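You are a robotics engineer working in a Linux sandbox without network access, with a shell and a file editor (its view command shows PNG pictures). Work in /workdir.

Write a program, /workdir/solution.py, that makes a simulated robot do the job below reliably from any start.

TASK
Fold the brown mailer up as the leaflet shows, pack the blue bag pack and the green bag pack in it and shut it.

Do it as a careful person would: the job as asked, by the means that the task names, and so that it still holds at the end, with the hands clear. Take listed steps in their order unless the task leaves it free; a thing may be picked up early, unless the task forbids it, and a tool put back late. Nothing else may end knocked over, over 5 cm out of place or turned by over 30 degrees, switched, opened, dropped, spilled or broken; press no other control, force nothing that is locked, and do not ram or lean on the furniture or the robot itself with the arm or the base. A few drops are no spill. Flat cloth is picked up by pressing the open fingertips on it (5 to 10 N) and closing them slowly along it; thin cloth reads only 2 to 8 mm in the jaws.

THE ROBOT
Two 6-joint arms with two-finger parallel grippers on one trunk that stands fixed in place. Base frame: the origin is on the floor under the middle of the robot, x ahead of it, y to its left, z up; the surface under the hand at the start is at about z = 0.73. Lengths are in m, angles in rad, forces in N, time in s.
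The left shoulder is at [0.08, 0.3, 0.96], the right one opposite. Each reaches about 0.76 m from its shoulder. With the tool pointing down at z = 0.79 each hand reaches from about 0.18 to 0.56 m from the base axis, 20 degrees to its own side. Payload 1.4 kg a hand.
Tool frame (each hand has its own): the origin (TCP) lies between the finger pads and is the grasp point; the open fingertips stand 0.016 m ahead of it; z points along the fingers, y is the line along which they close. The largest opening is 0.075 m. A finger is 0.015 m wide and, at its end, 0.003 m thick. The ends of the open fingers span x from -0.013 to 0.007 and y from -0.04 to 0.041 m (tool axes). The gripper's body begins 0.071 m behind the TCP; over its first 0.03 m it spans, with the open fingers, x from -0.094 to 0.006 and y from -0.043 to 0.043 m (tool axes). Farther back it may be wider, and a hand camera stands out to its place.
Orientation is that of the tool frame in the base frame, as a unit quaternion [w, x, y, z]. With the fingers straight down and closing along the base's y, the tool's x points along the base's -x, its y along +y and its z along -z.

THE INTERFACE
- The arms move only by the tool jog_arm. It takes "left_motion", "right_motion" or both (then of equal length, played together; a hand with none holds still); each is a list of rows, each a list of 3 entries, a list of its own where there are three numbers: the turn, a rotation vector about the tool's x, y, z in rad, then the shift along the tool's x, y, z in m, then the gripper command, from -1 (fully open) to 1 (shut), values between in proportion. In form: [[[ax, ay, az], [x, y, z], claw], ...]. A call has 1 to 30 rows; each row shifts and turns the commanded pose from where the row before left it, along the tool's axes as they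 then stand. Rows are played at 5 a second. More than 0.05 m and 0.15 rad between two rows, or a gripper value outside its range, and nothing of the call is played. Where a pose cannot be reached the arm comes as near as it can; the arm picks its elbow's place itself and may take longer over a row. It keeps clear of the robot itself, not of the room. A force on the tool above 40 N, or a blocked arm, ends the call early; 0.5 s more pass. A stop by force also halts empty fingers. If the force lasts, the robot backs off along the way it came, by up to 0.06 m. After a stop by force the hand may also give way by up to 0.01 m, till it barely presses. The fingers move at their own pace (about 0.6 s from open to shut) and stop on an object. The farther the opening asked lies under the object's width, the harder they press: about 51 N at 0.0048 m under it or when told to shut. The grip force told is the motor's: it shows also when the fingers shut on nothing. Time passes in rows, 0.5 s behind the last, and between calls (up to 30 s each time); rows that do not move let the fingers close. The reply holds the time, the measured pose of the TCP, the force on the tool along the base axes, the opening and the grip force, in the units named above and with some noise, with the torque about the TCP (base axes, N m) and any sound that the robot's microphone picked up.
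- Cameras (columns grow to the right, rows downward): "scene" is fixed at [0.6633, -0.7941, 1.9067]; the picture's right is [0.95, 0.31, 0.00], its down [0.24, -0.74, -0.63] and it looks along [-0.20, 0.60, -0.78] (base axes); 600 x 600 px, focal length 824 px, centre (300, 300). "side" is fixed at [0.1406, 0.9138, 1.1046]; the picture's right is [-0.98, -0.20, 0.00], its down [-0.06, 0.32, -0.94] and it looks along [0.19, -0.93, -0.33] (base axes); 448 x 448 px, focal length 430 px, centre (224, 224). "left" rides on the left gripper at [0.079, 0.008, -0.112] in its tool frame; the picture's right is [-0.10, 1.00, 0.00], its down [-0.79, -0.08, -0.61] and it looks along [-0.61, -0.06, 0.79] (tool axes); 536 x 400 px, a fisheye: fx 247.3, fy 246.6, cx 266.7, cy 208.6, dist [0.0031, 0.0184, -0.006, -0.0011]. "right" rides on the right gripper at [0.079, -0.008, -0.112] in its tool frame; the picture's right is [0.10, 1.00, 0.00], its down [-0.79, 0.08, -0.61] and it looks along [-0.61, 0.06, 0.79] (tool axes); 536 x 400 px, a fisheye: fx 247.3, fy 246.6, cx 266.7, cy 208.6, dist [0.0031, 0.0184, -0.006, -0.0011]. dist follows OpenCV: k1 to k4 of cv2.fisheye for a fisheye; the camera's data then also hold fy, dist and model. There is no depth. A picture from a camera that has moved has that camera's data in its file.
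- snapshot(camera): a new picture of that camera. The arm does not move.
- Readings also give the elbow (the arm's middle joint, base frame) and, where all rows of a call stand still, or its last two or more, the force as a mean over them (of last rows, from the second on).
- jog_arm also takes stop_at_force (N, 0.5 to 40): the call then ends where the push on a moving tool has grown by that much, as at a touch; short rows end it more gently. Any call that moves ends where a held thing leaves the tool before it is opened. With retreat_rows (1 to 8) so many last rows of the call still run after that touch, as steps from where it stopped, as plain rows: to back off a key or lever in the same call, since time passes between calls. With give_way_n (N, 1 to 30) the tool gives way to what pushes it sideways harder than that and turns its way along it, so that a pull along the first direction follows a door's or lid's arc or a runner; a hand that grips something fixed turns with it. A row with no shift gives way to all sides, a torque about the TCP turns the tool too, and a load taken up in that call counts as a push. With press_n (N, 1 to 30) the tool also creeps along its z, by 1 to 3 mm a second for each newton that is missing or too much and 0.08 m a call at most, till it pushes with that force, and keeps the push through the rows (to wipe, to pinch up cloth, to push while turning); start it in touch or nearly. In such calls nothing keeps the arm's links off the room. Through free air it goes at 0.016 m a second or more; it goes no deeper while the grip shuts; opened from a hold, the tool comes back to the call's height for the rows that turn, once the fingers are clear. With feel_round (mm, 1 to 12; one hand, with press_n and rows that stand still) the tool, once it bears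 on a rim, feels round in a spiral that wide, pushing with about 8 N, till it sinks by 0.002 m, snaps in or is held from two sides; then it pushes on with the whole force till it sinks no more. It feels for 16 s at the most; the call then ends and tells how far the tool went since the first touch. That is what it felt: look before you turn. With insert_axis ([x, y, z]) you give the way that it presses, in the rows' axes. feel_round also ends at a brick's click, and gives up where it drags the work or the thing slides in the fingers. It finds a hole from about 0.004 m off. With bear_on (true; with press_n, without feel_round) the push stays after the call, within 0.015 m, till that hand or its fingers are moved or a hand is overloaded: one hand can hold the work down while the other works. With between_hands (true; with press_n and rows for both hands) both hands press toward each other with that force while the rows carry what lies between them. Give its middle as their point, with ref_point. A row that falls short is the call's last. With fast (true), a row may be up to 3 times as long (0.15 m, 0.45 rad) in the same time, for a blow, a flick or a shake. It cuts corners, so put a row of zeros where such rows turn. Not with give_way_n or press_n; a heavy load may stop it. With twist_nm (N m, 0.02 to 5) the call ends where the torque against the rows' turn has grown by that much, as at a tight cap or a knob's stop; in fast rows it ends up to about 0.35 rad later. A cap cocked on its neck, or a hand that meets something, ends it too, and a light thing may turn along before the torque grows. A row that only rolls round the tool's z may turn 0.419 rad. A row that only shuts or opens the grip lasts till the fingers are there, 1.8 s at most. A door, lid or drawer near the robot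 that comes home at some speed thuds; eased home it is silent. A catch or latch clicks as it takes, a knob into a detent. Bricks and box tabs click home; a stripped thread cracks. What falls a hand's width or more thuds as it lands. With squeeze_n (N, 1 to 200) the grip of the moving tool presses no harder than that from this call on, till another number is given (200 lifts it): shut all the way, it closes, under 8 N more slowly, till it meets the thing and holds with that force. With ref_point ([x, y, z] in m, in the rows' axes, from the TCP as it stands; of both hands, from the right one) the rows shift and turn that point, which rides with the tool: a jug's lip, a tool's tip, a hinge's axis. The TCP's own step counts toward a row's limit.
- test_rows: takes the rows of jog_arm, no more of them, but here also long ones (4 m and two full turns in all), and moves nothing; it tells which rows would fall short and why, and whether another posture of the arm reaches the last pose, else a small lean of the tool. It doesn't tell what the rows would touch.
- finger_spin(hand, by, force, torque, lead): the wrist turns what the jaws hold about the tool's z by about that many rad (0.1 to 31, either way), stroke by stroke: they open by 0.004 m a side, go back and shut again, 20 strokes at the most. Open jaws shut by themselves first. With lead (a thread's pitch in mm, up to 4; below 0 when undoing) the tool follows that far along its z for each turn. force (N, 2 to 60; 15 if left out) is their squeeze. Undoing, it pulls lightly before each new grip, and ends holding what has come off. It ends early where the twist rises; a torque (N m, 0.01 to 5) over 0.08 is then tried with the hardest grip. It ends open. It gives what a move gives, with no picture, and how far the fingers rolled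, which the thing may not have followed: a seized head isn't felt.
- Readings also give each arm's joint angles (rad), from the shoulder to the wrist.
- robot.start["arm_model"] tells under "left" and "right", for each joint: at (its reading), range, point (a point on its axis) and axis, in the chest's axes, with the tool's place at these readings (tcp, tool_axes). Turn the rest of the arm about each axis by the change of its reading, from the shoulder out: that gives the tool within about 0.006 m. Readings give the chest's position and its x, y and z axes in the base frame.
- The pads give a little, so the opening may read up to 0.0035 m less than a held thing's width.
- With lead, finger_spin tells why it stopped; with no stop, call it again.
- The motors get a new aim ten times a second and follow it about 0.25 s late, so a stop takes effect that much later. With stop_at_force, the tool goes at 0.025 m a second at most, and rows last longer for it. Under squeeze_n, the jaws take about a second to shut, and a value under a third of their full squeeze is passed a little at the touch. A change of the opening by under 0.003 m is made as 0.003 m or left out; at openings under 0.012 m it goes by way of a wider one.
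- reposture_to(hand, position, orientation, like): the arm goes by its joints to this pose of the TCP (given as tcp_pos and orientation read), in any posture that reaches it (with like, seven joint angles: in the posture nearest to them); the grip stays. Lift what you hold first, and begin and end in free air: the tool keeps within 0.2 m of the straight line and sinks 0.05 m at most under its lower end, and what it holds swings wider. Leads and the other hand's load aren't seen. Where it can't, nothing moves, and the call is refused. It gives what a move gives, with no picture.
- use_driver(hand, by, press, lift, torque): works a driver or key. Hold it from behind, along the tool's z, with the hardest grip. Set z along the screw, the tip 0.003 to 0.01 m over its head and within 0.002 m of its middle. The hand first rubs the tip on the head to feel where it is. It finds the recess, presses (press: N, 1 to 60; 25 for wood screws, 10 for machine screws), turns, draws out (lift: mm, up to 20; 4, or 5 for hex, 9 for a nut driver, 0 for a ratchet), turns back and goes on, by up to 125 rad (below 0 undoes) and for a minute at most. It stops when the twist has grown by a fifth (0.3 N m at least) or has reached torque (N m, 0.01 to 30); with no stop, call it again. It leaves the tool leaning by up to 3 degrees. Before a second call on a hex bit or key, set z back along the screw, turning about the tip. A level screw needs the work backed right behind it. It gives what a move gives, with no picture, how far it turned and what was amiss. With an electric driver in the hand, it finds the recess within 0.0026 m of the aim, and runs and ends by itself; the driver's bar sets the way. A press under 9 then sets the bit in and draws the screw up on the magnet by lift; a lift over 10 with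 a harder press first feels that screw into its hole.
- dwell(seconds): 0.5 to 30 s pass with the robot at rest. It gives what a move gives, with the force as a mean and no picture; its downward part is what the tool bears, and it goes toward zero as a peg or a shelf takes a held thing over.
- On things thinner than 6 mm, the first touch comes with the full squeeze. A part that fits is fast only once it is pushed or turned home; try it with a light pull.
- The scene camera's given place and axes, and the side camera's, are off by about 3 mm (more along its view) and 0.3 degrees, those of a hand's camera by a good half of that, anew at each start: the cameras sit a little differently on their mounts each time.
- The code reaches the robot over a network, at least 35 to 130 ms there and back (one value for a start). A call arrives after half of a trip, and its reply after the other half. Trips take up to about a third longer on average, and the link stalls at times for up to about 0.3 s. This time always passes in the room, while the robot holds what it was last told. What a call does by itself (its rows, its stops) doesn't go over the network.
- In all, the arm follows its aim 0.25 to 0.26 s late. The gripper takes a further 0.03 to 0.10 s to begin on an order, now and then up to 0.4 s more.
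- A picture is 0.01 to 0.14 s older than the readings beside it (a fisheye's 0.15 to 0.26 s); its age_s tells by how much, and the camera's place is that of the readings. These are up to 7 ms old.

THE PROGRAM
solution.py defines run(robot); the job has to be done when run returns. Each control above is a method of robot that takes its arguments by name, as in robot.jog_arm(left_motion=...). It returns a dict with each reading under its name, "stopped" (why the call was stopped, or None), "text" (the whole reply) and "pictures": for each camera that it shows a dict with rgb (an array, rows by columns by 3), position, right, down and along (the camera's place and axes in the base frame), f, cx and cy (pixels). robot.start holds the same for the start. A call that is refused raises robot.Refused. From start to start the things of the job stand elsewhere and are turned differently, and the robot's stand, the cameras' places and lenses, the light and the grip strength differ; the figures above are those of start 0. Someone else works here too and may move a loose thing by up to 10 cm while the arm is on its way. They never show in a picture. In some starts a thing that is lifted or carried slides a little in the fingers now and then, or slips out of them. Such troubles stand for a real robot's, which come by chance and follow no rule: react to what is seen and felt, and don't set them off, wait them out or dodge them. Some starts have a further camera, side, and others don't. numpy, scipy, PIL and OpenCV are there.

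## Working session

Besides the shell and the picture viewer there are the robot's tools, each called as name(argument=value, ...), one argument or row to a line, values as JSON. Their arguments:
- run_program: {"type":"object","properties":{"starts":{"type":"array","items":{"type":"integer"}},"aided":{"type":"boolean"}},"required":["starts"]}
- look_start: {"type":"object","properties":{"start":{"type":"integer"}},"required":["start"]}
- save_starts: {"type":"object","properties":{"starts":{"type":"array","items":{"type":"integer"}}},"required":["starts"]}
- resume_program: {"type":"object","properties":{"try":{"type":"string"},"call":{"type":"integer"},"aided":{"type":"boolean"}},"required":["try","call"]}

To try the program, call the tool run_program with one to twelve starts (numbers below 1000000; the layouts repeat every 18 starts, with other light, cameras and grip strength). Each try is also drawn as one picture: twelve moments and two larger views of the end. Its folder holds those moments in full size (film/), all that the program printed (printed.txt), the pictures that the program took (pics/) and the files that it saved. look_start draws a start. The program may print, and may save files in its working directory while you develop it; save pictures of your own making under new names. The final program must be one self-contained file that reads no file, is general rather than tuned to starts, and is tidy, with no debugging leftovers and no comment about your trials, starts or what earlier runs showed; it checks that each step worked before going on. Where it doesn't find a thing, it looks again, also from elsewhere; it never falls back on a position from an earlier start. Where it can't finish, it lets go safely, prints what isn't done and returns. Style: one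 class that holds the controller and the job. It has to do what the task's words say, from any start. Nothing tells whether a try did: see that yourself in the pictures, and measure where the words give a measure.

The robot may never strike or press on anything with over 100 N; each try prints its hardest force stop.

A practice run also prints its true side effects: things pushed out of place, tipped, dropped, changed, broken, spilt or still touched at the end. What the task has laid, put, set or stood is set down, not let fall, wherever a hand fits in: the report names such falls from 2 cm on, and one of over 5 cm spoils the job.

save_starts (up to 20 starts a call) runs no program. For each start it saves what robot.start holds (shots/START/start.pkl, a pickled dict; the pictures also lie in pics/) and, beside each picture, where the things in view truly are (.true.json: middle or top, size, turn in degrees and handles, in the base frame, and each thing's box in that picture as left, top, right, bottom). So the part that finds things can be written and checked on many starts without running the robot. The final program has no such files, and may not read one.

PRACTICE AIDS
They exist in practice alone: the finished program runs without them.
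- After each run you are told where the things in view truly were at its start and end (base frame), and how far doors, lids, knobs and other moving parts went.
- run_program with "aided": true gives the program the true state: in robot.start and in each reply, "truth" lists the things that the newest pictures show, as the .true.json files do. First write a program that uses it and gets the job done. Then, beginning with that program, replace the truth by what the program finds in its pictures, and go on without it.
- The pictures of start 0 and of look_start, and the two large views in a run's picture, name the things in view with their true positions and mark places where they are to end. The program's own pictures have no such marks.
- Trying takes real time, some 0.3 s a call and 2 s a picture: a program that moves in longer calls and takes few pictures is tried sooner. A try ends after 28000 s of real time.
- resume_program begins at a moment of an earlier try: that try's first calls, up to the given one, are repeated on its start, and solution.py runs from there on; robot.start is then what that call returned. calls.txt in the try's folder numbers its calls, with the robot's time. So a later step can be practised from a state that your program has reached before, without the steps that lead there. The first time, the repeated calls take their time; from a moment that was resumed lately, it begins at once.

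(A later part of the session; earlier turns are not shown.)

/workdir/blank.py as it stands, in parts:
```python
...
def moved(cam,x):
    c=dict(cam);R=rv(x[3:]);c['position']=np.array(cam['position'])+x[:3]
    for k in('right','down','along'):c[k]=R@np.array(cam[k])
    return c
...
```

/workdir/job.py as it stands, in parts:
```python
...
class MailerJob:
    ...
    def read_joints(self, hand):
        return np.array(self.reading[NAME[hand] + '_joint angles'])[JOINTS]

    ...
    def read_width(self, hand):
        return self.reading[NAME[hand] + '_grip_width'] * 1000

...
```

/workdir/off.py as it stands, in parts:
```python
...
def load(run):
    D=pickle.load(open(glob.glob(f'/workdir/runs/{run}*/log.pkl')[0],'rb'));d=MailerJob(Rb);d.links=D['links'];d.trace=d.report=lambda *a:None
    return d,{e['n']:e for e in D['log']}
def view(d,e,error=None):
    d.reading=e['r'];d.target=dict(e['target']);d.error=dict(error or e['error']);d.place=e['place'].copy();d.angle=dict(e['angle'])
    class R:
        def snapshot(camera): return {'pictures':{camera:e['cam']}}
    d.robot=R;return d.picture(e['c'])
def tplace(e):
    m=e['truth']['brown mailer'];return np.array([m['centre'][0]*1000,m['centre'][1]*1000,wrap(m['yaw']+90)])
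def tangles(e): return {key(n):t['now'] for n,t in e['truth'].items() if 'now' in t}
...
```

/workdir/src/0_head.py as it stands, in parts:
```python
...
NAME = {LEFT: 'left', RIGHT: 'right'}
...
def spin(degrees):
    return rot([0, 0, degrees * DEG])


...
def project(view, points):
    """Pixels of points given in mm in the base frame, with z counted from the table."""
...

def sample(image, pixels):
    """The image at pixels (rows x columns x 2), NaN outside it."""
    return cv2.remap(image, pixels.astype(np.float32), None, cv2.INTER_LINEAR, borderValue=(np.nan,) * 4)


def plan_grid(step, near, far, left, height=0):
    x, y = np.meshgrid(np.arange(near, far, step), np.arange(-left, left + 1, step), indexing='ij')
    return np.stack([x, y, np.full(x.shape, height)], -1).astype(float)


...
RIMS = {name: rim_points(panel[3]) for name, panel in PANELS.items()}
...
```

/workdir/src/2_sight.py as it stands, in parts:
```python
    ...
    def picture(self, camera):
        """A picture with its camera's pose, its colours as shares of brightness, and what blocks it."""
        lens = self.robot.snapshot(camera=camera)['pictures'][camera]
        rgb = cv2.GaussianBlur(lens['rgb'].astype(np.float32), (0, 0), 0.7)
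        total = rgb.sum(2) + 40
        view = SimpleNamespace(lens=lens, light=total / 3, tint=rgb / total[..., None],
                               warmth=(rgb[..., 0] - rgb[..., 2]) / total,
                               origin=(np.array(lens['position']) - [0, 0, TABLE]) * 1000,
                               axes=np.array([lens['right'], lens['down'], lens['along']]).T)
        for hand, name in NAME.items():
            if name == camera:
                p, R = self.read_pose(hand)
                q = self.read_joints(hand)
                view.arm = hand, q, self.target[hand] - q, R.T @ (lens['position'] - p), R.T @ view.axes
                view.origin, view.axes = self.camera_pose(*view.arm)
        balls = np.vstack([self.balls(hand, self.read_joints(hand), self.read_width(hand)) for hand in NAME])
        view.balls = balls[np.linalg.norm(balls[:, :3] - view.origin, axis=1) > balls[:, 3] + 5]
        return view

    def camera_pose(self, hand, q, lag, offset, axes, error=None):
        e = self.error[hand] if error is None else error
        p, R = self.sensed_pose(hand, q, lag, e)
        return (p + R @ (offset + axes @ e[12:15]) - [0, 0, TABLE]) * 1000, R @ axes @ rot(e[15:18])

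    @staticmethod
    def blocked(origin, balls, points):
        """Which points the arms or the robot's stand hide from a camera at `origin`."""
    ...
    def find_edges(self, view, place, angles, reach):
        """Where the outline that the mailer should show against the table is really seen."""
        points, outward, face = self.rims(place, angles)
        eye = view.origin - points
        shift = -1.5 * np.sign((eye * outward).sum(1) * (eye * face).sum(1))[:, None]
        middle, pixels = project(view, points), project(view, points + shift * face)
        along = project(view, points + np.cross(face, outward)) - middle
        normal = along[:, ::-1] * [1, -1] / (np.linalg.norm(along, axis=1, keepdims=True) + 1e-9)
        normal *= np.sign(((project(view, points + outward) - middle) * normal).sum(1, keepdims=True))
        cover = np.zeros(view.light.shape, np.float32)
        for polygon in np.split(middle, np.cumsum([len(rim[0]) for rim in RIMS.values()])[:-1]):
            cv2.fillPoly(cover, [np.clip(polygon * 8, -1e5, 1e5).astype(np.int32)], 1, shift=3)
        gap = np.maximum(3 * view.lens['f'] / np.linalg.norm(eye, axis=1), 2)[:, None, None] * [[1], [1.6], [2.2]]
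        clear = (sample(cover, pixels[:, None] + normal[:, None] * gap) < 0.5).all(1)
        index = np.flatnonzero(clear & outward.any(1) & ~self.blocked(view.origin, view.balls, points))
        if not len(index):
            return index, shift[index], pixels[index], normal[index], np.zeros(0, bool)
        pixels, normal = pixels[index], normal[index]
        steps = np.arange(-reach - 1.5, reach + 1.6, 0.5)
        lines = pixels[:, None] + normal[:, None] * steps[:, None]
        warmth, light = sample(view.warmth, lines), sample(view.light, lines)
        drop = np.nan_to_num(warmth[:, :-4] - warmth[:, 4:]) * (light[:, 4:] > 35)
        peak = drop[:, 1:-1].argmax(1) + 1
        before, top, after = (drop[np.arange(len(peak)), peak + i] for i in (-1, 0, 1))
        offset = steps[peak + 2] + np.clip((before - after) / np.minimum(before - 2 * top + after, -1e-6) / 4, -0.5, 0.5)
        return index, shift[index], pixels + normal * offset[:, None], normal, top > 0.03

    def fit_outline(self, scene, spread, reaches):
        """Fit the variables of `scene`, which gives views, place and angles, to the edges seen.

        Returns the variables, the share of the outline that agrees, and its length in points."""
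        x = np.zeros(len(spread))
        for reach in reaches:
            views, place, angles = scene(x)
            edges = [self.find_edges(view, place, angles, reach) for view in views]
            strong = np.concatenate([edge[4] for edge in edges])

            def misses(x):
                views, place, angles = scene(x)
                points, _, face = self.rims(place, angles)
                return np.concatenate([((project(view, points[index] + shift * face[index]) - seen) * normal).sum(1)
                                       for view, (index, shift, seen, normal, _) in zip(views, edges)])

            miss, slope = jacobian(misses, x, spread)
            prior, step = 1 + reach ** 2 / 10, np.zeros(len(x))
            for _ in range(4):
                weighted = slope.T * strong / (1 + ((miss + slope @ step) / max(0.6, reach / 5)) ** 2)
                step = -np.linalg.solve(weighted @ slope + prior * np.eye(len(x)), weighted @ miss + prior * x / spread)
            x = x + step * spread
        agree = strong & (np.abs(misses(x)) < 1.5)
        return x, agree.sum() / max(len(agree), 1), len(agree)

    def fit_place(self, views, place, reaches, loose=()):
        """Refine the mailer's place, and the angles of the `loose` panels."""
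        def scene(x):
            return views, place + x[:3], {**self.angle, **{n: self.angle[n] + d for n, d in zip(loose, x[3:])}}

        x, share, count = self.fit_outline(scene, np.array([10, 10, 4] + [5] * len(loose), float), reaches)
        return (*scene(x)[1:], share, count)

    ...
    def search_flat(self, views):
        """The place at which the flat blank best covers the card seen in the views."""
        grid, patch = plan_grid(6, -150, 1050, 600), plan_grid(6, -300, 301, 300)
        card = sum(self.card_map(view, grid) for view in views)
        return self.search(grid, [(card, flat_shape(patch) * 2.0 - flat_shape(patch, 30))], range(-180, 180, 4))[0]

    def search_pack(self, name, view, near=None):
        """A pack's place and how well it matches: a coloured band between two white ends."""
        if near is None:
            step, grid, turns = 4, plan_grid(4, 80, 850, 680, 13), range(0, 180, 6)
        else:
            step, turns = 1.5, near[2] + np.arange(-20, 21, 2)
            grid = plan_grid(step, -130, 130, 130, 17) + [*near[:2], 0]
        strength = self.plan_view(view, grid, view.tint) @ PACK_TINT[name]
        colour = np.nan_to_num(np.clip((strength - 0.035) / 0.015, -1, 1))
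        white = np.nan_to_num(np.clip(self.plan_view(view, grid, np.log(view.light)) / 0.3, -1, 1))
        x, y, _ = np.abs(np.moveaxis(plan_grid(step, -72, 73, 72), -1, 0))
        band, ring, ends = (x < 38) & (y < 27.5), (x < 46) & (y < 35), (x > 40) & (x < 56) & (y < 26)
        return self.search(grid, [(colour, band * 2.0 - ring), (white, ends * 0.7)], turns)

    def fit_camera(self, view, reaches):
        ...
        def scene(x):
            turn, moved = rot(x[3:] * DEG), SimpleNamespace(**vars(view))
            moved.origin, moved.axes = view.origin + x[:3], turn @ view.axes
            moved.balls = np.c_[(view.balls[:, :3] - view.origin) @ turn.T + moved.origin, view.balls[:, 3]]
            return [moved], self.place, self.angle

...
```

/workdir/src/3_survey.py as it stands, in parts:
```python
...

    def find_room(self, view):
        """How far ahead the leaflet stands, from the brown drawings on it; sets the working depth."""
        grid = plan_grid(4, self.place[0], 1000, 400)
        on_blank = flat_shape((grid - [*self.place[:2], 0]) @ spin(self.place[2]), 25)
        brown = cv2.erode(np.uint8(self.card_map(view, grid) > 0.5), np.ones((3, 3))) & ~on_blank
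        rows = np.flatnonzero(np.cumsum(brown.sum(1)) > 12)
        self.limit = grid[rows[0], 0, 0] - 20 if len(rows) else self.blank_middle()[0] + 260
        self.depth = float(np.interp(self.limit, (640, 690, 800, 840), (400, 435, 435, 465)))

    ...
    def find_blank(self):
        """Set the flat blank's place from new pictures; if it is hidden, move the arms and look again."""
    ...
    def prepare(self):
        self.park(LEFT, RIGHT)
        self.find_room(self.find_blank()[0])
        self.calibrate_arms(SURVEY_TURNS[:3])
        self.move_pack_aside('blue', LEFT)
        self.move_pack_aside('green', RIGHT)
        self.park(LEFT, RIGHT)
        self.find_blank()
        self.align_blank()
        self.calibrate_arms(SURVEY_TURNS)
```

```bash
cd /workdir && python - <<'E'
s=open('src/0_head.py').read()
s=s.replace('''def sample(image, pixels):''','''def pixel_rays(view, step):
    """The direction, near enough, in which every few pixels look."""
    lens = view.lens
    v, u = np.mgrid[step // 2:view.light.shape[0]:step, step // 2:view.light.shape[1]:step]
    x, y = (u - lens['cx']) / lens['f'], (v - lens['cy']) / lens['f']
    radius = np.hypot(x, y) + 1e-9
    angle = radius if lens.get('model') == 'fisheye' else np.arctan(radius)
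    return np.stack([x / radius * np.sin(angle), y / radius * np.sin(angle), np.cos(angle)], -1) @ view.axes.T


def sample(image, pixels):''')
s=s.replace('''def plan_grid(''','''def silhouette(view, rims):
    """The pixels that the panels with these rims cover."""
    cover = np.zeros(view.light.shape, np.float32)
    for polygon in np.split(project(view, rims), np.cumsum([len(rim[0]) for rim in RIMS.values()])[:-1]):
        cv2.fillPoly(cover, [np.clip(polygon * 8, -1e5, 1e5).astype(np.int32)], 1, shift=3)
    return cover


def plan_grid(''')
open('src/0_head.py','w').write(s)

s=open('src/2_sight.py').read()
a=s.index("        balls = np.vstack([self.balls(hand, self.read_joints");b=s.index("    def camera_pose")
s=s[:a]+'''        rays = pixel_rays(view, 4)
        ground = view.origin - rays * view.origin[2] / np.minimum(rays[..., 2:], -0.01)
        bench = (np.abs(ground[..., :2] - [450, 0]) < [250, 480]).all(-1)
        clear, bench = (cv2.resize(np.float32(mask), rgb.shape[1::-1]) > 0.6
                        for mask in (~self.blocked(view.origin, rays), bench))
        view.clear = np.float32(clear & (view.light > 30))
        table = np.percentile(np.r_[view.warmth[bench & clear], 0], 25)
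        view.card = np.float32(np.clip((view.warmth - table - 0.075) / 0.025, -1, 1) * view.clear)
        return view

'''+s[b:]
a=s.index("    @staticmethod\n    def blocked");b=s.index("    @staticmethod\n    def rims")
s=s[:a]+'''    def blocked(self, origin, rays):
        """Which rays from a camera meet the arms or the robot's stand."""
        balls = np.vstack([self.balls(hand, self.read_joints(hand), self.read_width(hand)) for hand in NAME]) - [*origin, 0]
        x, y, z, radius = balls[np.linalg.norm(balls[:, :3], axis=1) > balls[:, 3] + 5].T
        along = np.clip(rays @ [x, y, z], 0, None)
        hidden = (x ** 2 + y ** 2 + z ** 2 - along ** 2 < (radius + 3) ** 2).any(-1)
        for height in (50, 90, 130):
            level = origin + rays * min(height - origin[2], 0) / np.minimum(rays[..., 2:], -0.01)
            hidden |= (level[..., 0] < 175) & (np.abs(level[..., 1]) < 440)
        return hidden

    @staticmethod
    def plan_view(view, grid, image):
        """An image's values at the points of a grid, less their median; NaN where they are hidden."""
        pixels = project(view, grid)
        values, hidden = sample(image, pixels), ~(sample(view.clear, pixels) > 0.5)
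        values[hidden] = np.nan
        return values if hidden.all() else values - np.nanmedian(values, axis=(0, 1))

    @staticmethod
    def card_map(views, grid):
        """Summed over the views: +1 where a point shows brown card, -1 where it does not, 0 where it is hidden."""
        return sum(np.nan_to_num(sample(view.card, project(view, grid))) for view in views)

'''+s[b:]
a=s.index("        cover = np.zeros(view.light.shape, np.float32)");b=s.index("    def fit_outline")
s=s[:a]+'''        scale = view.lens['f'] / np.linalg.norm(eye, axis=1, keepdims=True)
        beyond = pixels[:, None] + (normal * np.maximum(3 * scale, 2))[:, None] * np.array([[1], [1.6], [2.2]])
        bare = (sample(silhouette(view, points), beyond) < 0.5) & (sample(view.clear, beyond) > 0.5)
        index = np.flatnonzero(bare.all(1) & outward.any(1))
        grain = np.maximum(1.2 * scale[index], 1)
        pixels, normal = pixels[index], normal[index]
        if not len(index):
            return index, shift[index], pixels, normal, np.zeros(0, bool)
        steps = np.arange(-reach - 1.5, reach + 1.6, 0.5)
        lines = pixels[:, None] + (normal * grain)[:, None] * steps[:, None]
        warmth, light = sample(view.warmth, lines), sample(view.light, lines)
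        drop = np.nan_to_num(warmth[:, :-4] - warmth[:, 4:]) * (light[:, 4:] > 35)
        peak = drop[:, 1:-1].argmax(1) + 1
        before, top, after = (drop[np.arange(len(peak)), peak + i] for i in (-1, 0, 1))
        offset = steps[peak + 2] + np.clip((before - after) / np.minimum(before - 2 * top + after, -1e-6) / 4, -0.5, 0.5)
        return index, shift[index], pixels + normal * grain * offset[:, None], normal / grain, top > 0.03

'''+s[b:]
s=s.replace("        card = sum(self.card_map(view, grid) for view in views)\n","        card = self.card_map(views, grid)\n")
s=s.replace("            moved.balls = np.c_[(view.balls[:, :3] - view.origin) @ turn.T + moved.origin, view.balls[:, 3]]\n","")
s=s.replace('''    def search_pack(''','''    def search_near(self, views):
        """The place, within a push of the known one, at which the mailer best lies on the card seen."""
        points, outward, _ = self.rims(np.zeros(3), self.angle)
        points = (points - 5 * outward)[::4]
        shifts = plan_grid(8, -144, 145, 144).reshape(-1, 1, 3) + [*self.place[:2], 0]
        best = (-np.inf,)
        for turn in self.place[2] + np.arange(-60, 61, 5):
            cards = [self.card_map([view], shifts + points @ spin(turn).T) for view in views]
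            scores = sum(np.minimum(card, 3 * card).sum(1) for card in cards)
            best = max(best, (scores.max(), *shifts[scores.argmax(), 0, :2], turn))
        return np.array(best[1:])

    def search_fold(self, views, name, others=range(0, 121, 8)):
        """The angle at which a panel best explains the card seen; where several do, the nearest to the known one."""
        def score(angle):
            rims = self.rims(self.place, {**self.angle, name: angle})[0]
            area = sum((silhouette(view, rims) * view.card).sum() *
                       (np.linalg.norm(view.origin - rims[0]) / view.lens['f']) ** 2 for view in views)
            return area - 12 * abs(angle - self.angle[name])

        return float(max([self.angle[name], *others], key=score))

    def search_pack(''')
open('src/2_sight.py','w').write(s)
s=open('src/3_survey.py').read()
s=s.replace("def find_room(self, view):","def find_room(self, views):").replace("self.card_map(view, grid)","self.card_map(views, grid)").replace("self.find_room(self.find_blank()[0])","self.find_room(self.find_blank())")
open('src/3_survey.py','w').write(s)
E
cat > t1.py <<'E'
from off import *
rng=np.random.default_rng(0)
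for run in sys.argv[1:]:
    d,L=load(run)
    for n,e in L.items():
        if e['kind']=='snap' and e['c']=='scene' and 'brown mailer' in e['truth']:
            v=view(d,e);T=tangles(e);tp=tplace(e);d.angle.update(T)
            loose=[k for k in('front','back','lid','tuck') if abs(d.angle[k])>10 or k=='lid' and d.angle['back']>10]
            for k in loose: d.angle[k]+=rng.normal()*3
            t0=time.time();p,a,sh,c=d.fit_place([v],tp+rng.normal(size=3)*[6,6,3],(10,7,5,3,2,2),loose)
            t1=time.time();d.place=tp+[60,-70,20];q=d.search_near([v])-tp
            print(run,n,f"t{e['truth']['brown mailer']['tilt']}",(p-tp),f'{sh:.2f}',c,' '.join(f'{k}{T.get(k,0):.0f}{a[k]-T.get(k,0):+.0f}' for k in loose),q,f'{t1-t0:.1f} {time.time()-t1:.1f}')
E
python t1.py 040_start1 040_start9 041 047 054
```

```text
040_start1 2 t0 [ 0.7 -0.2  0.2] 0.95 234  [-4.  2.  0.] 0.0 0.4
040_start1 18 t0 [ 0.7 -0.2  0.2] 0.97 235  [-4.  2.  0.] 0.0 0.3
040_start1 21 t0 [ 0.6 -0.2  0.2] 0.97 234  [-4.  2.  0.] 0.0 0.3
040_start1 24 t0 [ 0.5 -0.3  0.2] 0.94 235  [-4.  2.  0.] 0.0 0.3
040_start1 34 t0 [ 0.7 -0.2  0.2] 0.97 235  [-4.  2.  0.] 0.0 0.3
040_start1 43 t0 [ 0.6 -0.3  0.2] 0.96 234  [-4.  2.  0.] 0.0 0.3
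040_start1 47 t0 [ 1.1 -0.3  0.1] 0.94 236  [4. 2. 0.] 0.0 0.3
040_start1 51 t0 [ 1.4 -0.2  0.3] 0.97 236  [4. 2. 0.] 0.0 0.3
040_start1 55 t0 [ 1.  -0.9  0.1] 0.97 238  [-4.  2.  0.] 0.0 0.3
040_start1 86 t0 [ 0.9 -0.9  0.1] 0.96 238  [-4.  2.  0.] 0.0 0.3
040_start1 101 t0 [ 1.5 -1.  -0.5] 0.96 236 front48+2 [4. 2. 0.] 0.0 0.3
040_start1 112 t0 [ 2.3 -0.3  0.1] 0.97 213 front50+1 back40+0 lid0-1 [4. 2. 0.] 0.0 0.3
040_start1 117 t0 [ 0.7 -0.4  0.1] 0.96 199 front79+1 back41-0 lid0+0 [4. 2. 0.] 0.0 0.3
040_start1 122 t1 [ 0.1 -2.4  0.2] 0.68 215 front80+5 back71+6 lid-0+8 [12. 10.  5.] 0.0 0.3
040_start1 125 t3 [1.3 2.2 0.5] 0.87 204 front80+1 back137+3 lid-0-4 [4. 2. 0.] 0.0 0.3
040_start1 129 t0 [ 0.6 -1.1 -0.2] 0.98 281 front80+3 back82-3 lid-0+1 [4. 2. 0.] 0.0 0.3
040_start9 2 t0 [-0.8 -6.1  0.4] 0.76 230  [-4. -6.  0.] 0.0 0.3
040_start9 17 t0 [-0.9 -6.1  0.4] 0.74 237  [-4. -6.  0.] 0.0 0.3
040_start9 37 t0 [-0.9 -6.1  0.4] 0.75 233  [-4. -6.  0.] 0.0 0.3
040_start9 41 t0 [-1.1 -6.1  0.1] 0.75 236  [-4. -6.  0.] 0.0 0.3
040_start9 45 t0 [-2.4 -6.4 -0.5] 0.74 235  [-4. -6.  0.] 0.0 0.3
040_start9 49 t0 [-3.1 -5.5 -0.6] 0.76 229  [-4. -6.  0.] 0.0 0.3
040_start9 53 t0 [-2.3 -5.8 -0. ] 0.75 223  [-4. -6.  0.] 0.0 0.3
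040_start9 85 t0 [-2.4 -5.8 -0. ] 0.76 225  [-4. -6.  0.] 0.0 0.3
040_start9 100 t0 [-2.3 -5.4 -0.5] 0.74 223  [-4. -6.  0.] 0.0 0.3
041 112 t1 [ 2.  -1.5  0.2] 0.97 214 front49+2 back40-1 lid0+0 [ 4. -6.  0.] 0.0 0.2
041 117 t0 [ 1.2 -0.3  0.6] 0.94 193 front87+2 back40-0 lid-0+0 [ -4. -14.   0.] 0.0 0.3
041 122 t1 [ 2.2 -1.   0.1] 0.85 201 front86+1 back72-1 lid-0+1 [4. 2. 0.] 0.0 0.3
041 126 t11 [4.3 7.4 2.3] 0.70 188 front104+1 back144+1 lid0+0 [-4. 10.  0.] 0.0 0.3
041 130 t0 [ 1.7 -0.9  0.3] 0.73 254 front87-2 back90-0 lid-0+6 [12.  2.  5.] 0.0 0.3
041 134 t0 [ 1.9 -1.5  0. ] 0.98 180 front90+3 back83+0 lid-0-0 [ 4. -6.  0.] 0.0 0.3
041 138 t0 [ 1.9 -1.2 -0. ] 0.91 116 front90+1 back83-0 lid-0+1 [-52.  42.  55.] 0.0 0.3
041 140 t0 [ 2.1 -1.6 -0.1] 0.96 137 front90+4 back83+0 lid-0+0 [4. 2. 0.] 0.0 0.3
041 144 t0 [ 1.9 -1.2 -0.1] 0.95 141 front91+4 back77-0 lid-0+1 [4. 2. 0.] 0.0 0.3
041 146 t0 [ 1.9 -1.7 -0.2] 0.98 171 front91-4 back77+0 lid-0+0 [ 4. -6.  0.] 0.0 0.3
041 150 t0 [ 1.6 -2.1  0.2] 0.97 279 front91-3 back77-0 lid-0+1 [ 4. -6.  0.] 0.0 0.3
041 154 t0 [ 1.9 -1.8  0.2] 0.98 221 front88+1 back77-0 lid-0+1 [-28. -22.  70.] 0.0 0.3
041 158 t0 [ 1.7 -1.6  0.3] 0.99 213 front87-4 back77-0 lid-0+0 [4. 2. 0.] 0.0 0.3
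041 160 t0 [ 1.6 -1.4  0.3] 0.98 218 front87+3 back77-0 lid-0+1 [4. 2. 0.] 0.0 0.3
047 187 t0 [ 1.8 -1.   0.1] 0.97 223 front90-2 back88-0 lid-1+1 [-4.  2.  0.] 0.0 0.3
047 190 t0 [ 2.1 -1.1 -0.1] 0.98 275 front90-2 back88+0 lid-1+0 [4. 2. 0.] 0.0 0.3
047 196 t0 [ 1.8 -1.9  0.2] 1.00 191 front90+5 back89+1 lid0+0 [ 4. -6.  5.] 0.0 0.3
047 215 t0 [ 1.7 -1.8  0.2] 0.95 192 front91-4 back89-1 lid0+2 [12. -6.  5.] 0.0 0.3
047 218 t0 [ 1.6 -1.3  0.3] 0.96 268 front91-2 back89-0 lid0+1 [4. 2. 0.] 0.0 0.3
047 226 t0 [ 1.8 -1.2 -0.5] 0.95 252 front90+3 back90+0 lid0-0 [-4. -6.  0.] 0.0 0.3
047 237 t0 [ 2.2 -2.  -0.5] 0.86 235 front90+2 back89-4 lid-1+5 [ 4. -6.  0.] 0.0 0.3
047 239 t0 [ 1.7 -1.8 -0.2] 0.87 289 front90+3 back89-5 lid-1+10 [4. 2. 0.] 0.0 0.3
047 247 t0 [ 1.8 -1.1  0.2] 0.96 269 front90-2 back89-1 lid-1+2 [4. 2. 0.] 0.0 0.3
047 255 t0 [ 2.1 -1.1 -0.5] 0.96 272 front90-7 back90-0 lid-1+1 [ 4. -6.  0.] 0.0 0.3
047 266 t0 [ 1.6 -1.7 -0.1] 0.96 225 front90-7 back89-1 lid-1+2 [ 4. -6.  0.] 0.0 0.3
047 268 t0 [ 1.7 -1.7  0.1] 0.96 270 front90-6 back89-0 lid-1+1 [ 4. -6.  0.] 0.0 0.3
047 269 t0 [ 1.9 -1.5  0.1] 0.97 255 front90+9 back89-0 lid-1+1 [ 4. -6.  0.] 0.0 0.3
047 275 t0 [ 1.8 -1.9  0.2] 0.96 194 front90-7 back90-1 lid-0+2 [12. -6.  5.] 0.0 0.3
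047 287 t0 [ 2.1 -1.1  0.3] 0.97 208 front90+10 back89+0 lid-1+0 [ 4. -6.  5.] 0.0 0.3
047 290 t0 [ 1.9 -1.2  0.3] 0.96 288 front90-2 back89+1 lid-1+0 [ 4. -6.  5.] 0.0 0.3
047 296 t0 [ 1.9 -0.9  0.4] 0.95 228 front90-2 back89+0 lid-1-0 [-12.  -6.  10.] 0.0 0.3
047 308 t0 [ 1.6 -0.2  0.2] 0.80 242 front91-3 back89+0 lid-1-0 [-4.  2.  0.] 0.0 0.3
047 313 t0 [ 1.3 -1.1 -0.4] 0.77 342 front90+3 back89-5 lid-1+1 [-4. -6.  0.] 0.0 0.3
047 316 t5 [ 4.3 -2.3  0.4] 0.93 273 front90+6 back90-4 lid5-1 tuck88+4 [ 4. -6.  0.] 0.0 0.3
047 320 t0 [ 1.8 -1.4 -0.8] 0.95 243 front90+3 back90+0 lid0-1 tuck51+1 [ 4. -6.  0.] 0.0 0.3
047 321 t0 [ 1.8 -1.4 -0.9] 0.96 246 front90+3 back90-0 lid0+1 tuck51-1 [ 4. -6.  0.] 0.0 0.3
047 324 t0 [ 2.1 -1.7 -0.7] 0.96 82 front90+0 back90-4 lid2+4 tuck54-3 [ 4. -6.  0.] 0.0 0.3
047 327 t0 [ 2.2 -1.9 -0.8] 0.93 134 front90-4 back91-6 lid20+2 tuck66+1 [-68. -14.  80.] 0.0 0.3
047 330 t0 [ 1.6 -1.5 -0.2] 0.99 161 front90-6 back91-2 lid14+4 tuck62-1 [-4. -6. -5.] 0.0 0.3
054 269 t0 [ 1.7 -1.7  0.1] 0.96 270 front90-7 back89-0 lid-1+1 [ 4. -6.  0.] 0.0 0.3
054 275 t0 [ 1.4 -1.5  0.4] 0.97 192 front90-7 back90-0 lid-0+1 [ 4. -6.  5.] 0.0 0.3
054 282 t0 [ 1.4 -1.6  0. ] 0.93 200 front90+2 back90+0 lid-0+0 [ 4. -6.  5.] 0.0 0.3
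054 285 t0 [ 2.  -0.8  0.2] 0.96 281 front90-1 back90-0 lid-1+1 [4. 2. 5.] 0.0 0.3
054 291 t0 [ 1.7 -0.7 -0.3] 0.95 226 front90-2 back90+0 lid-1+0 [-4.  2.  0.] 0.0 0.3
054 298 t0 [ 1.7 -0.4  0.7] 0.94 193 front91+7 back90-0 lid-1+1 [4. 2. 0.] 0.0 0.3
054 306 t0 [ 1.  -2.1 -0.3] 0.89 252 front90+3 back90-3 lid-1+4 [ 4. -6.  0.] 0.0 0.3
054 310 t10 [ 0.7 -2.2 -0. ] 0.80 253 front90+4 back90-8 lid6+1 tuck91-2 [4. 2. 0.] 0.0 0.3
054 314 t0 [ 0.5 -1.7  0.1] 0.88 264 front90-14 back90-2 lid-0+3 tuck54+2 [ 4. -6.  0.] 0.0 0.3
054 315 t0 [ 0.5 -1.6  0.1] 0.93 241 front90+2 back90-4 lid-0+7 tuck54+3 [ 4. -6.  0.] 0.0 0.3
054 339 t0 [ 1.2 -2.2  0.1] 0.98 250 front89+3 back90+4 lid74+4 tuck100-3 [ 4. -6.  0.] 0.0 0.3
054 344 t0 [ 0.9 -1.4 -0.1] 0.95 230 front89+3 back91-13 lid92+6 tuck88-4 [ 4. -6.  0.] 0.0 0.3
054 348 t0 [ 0.7 -1.4 -0. ] 0.94 278 front89+3 back91+2 lid92-3 tuck88+4 [ 4. -6.  0.] 0.0 0.3
054 350 t0 [ 1.  -1.4 -0.1] 0.91 298 front89+3 back91-8 lid92-4 tuck88+4 [ 4. -6.  0.] 0.0 0.3
```

```bash
cd /workdir; ls; wc -l src/*.py *.py
```

```text
__pycache__
blank.py
build.py
ctl.py
dev.py
dry.py
ex.py
feas.py
fik.py
job.py
kin.py
lg.py
model.py
mont.py
off.py
old
pics
runs
s1.py
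s2.py
s3.py
s4.py
sets.pkl
sets2.pkl
shots
show.py
solution.py
src
start0
t1.py
t2.py
v
vis.py
   198 src/0_head.py
   239 src/1_arm.py
   190 src/2_sight.py
   200 src/3_survey.py
   142 src/5_walls.py
   123 src/6_sides.py
   124 src/7_lid.py
     3 src/9_tail.py
    50 blank.py
     2 build.py
   153 ctl.py
    84 dev.py
    67 dry.py
    60 ex.py
    37 feas.py
    28 fik.py
  1219 job.py
    40 kin.py
     9 lg.py
    79 model.py
     9 mont.py
    21 off.py
     6 s1.py
    24 s2.py
    20 s3.py
    13 s4.py
    16 show.py
    12 solution.py
    12 t1.py
    16 t2.py
    16 vis.py
  3212 total
```

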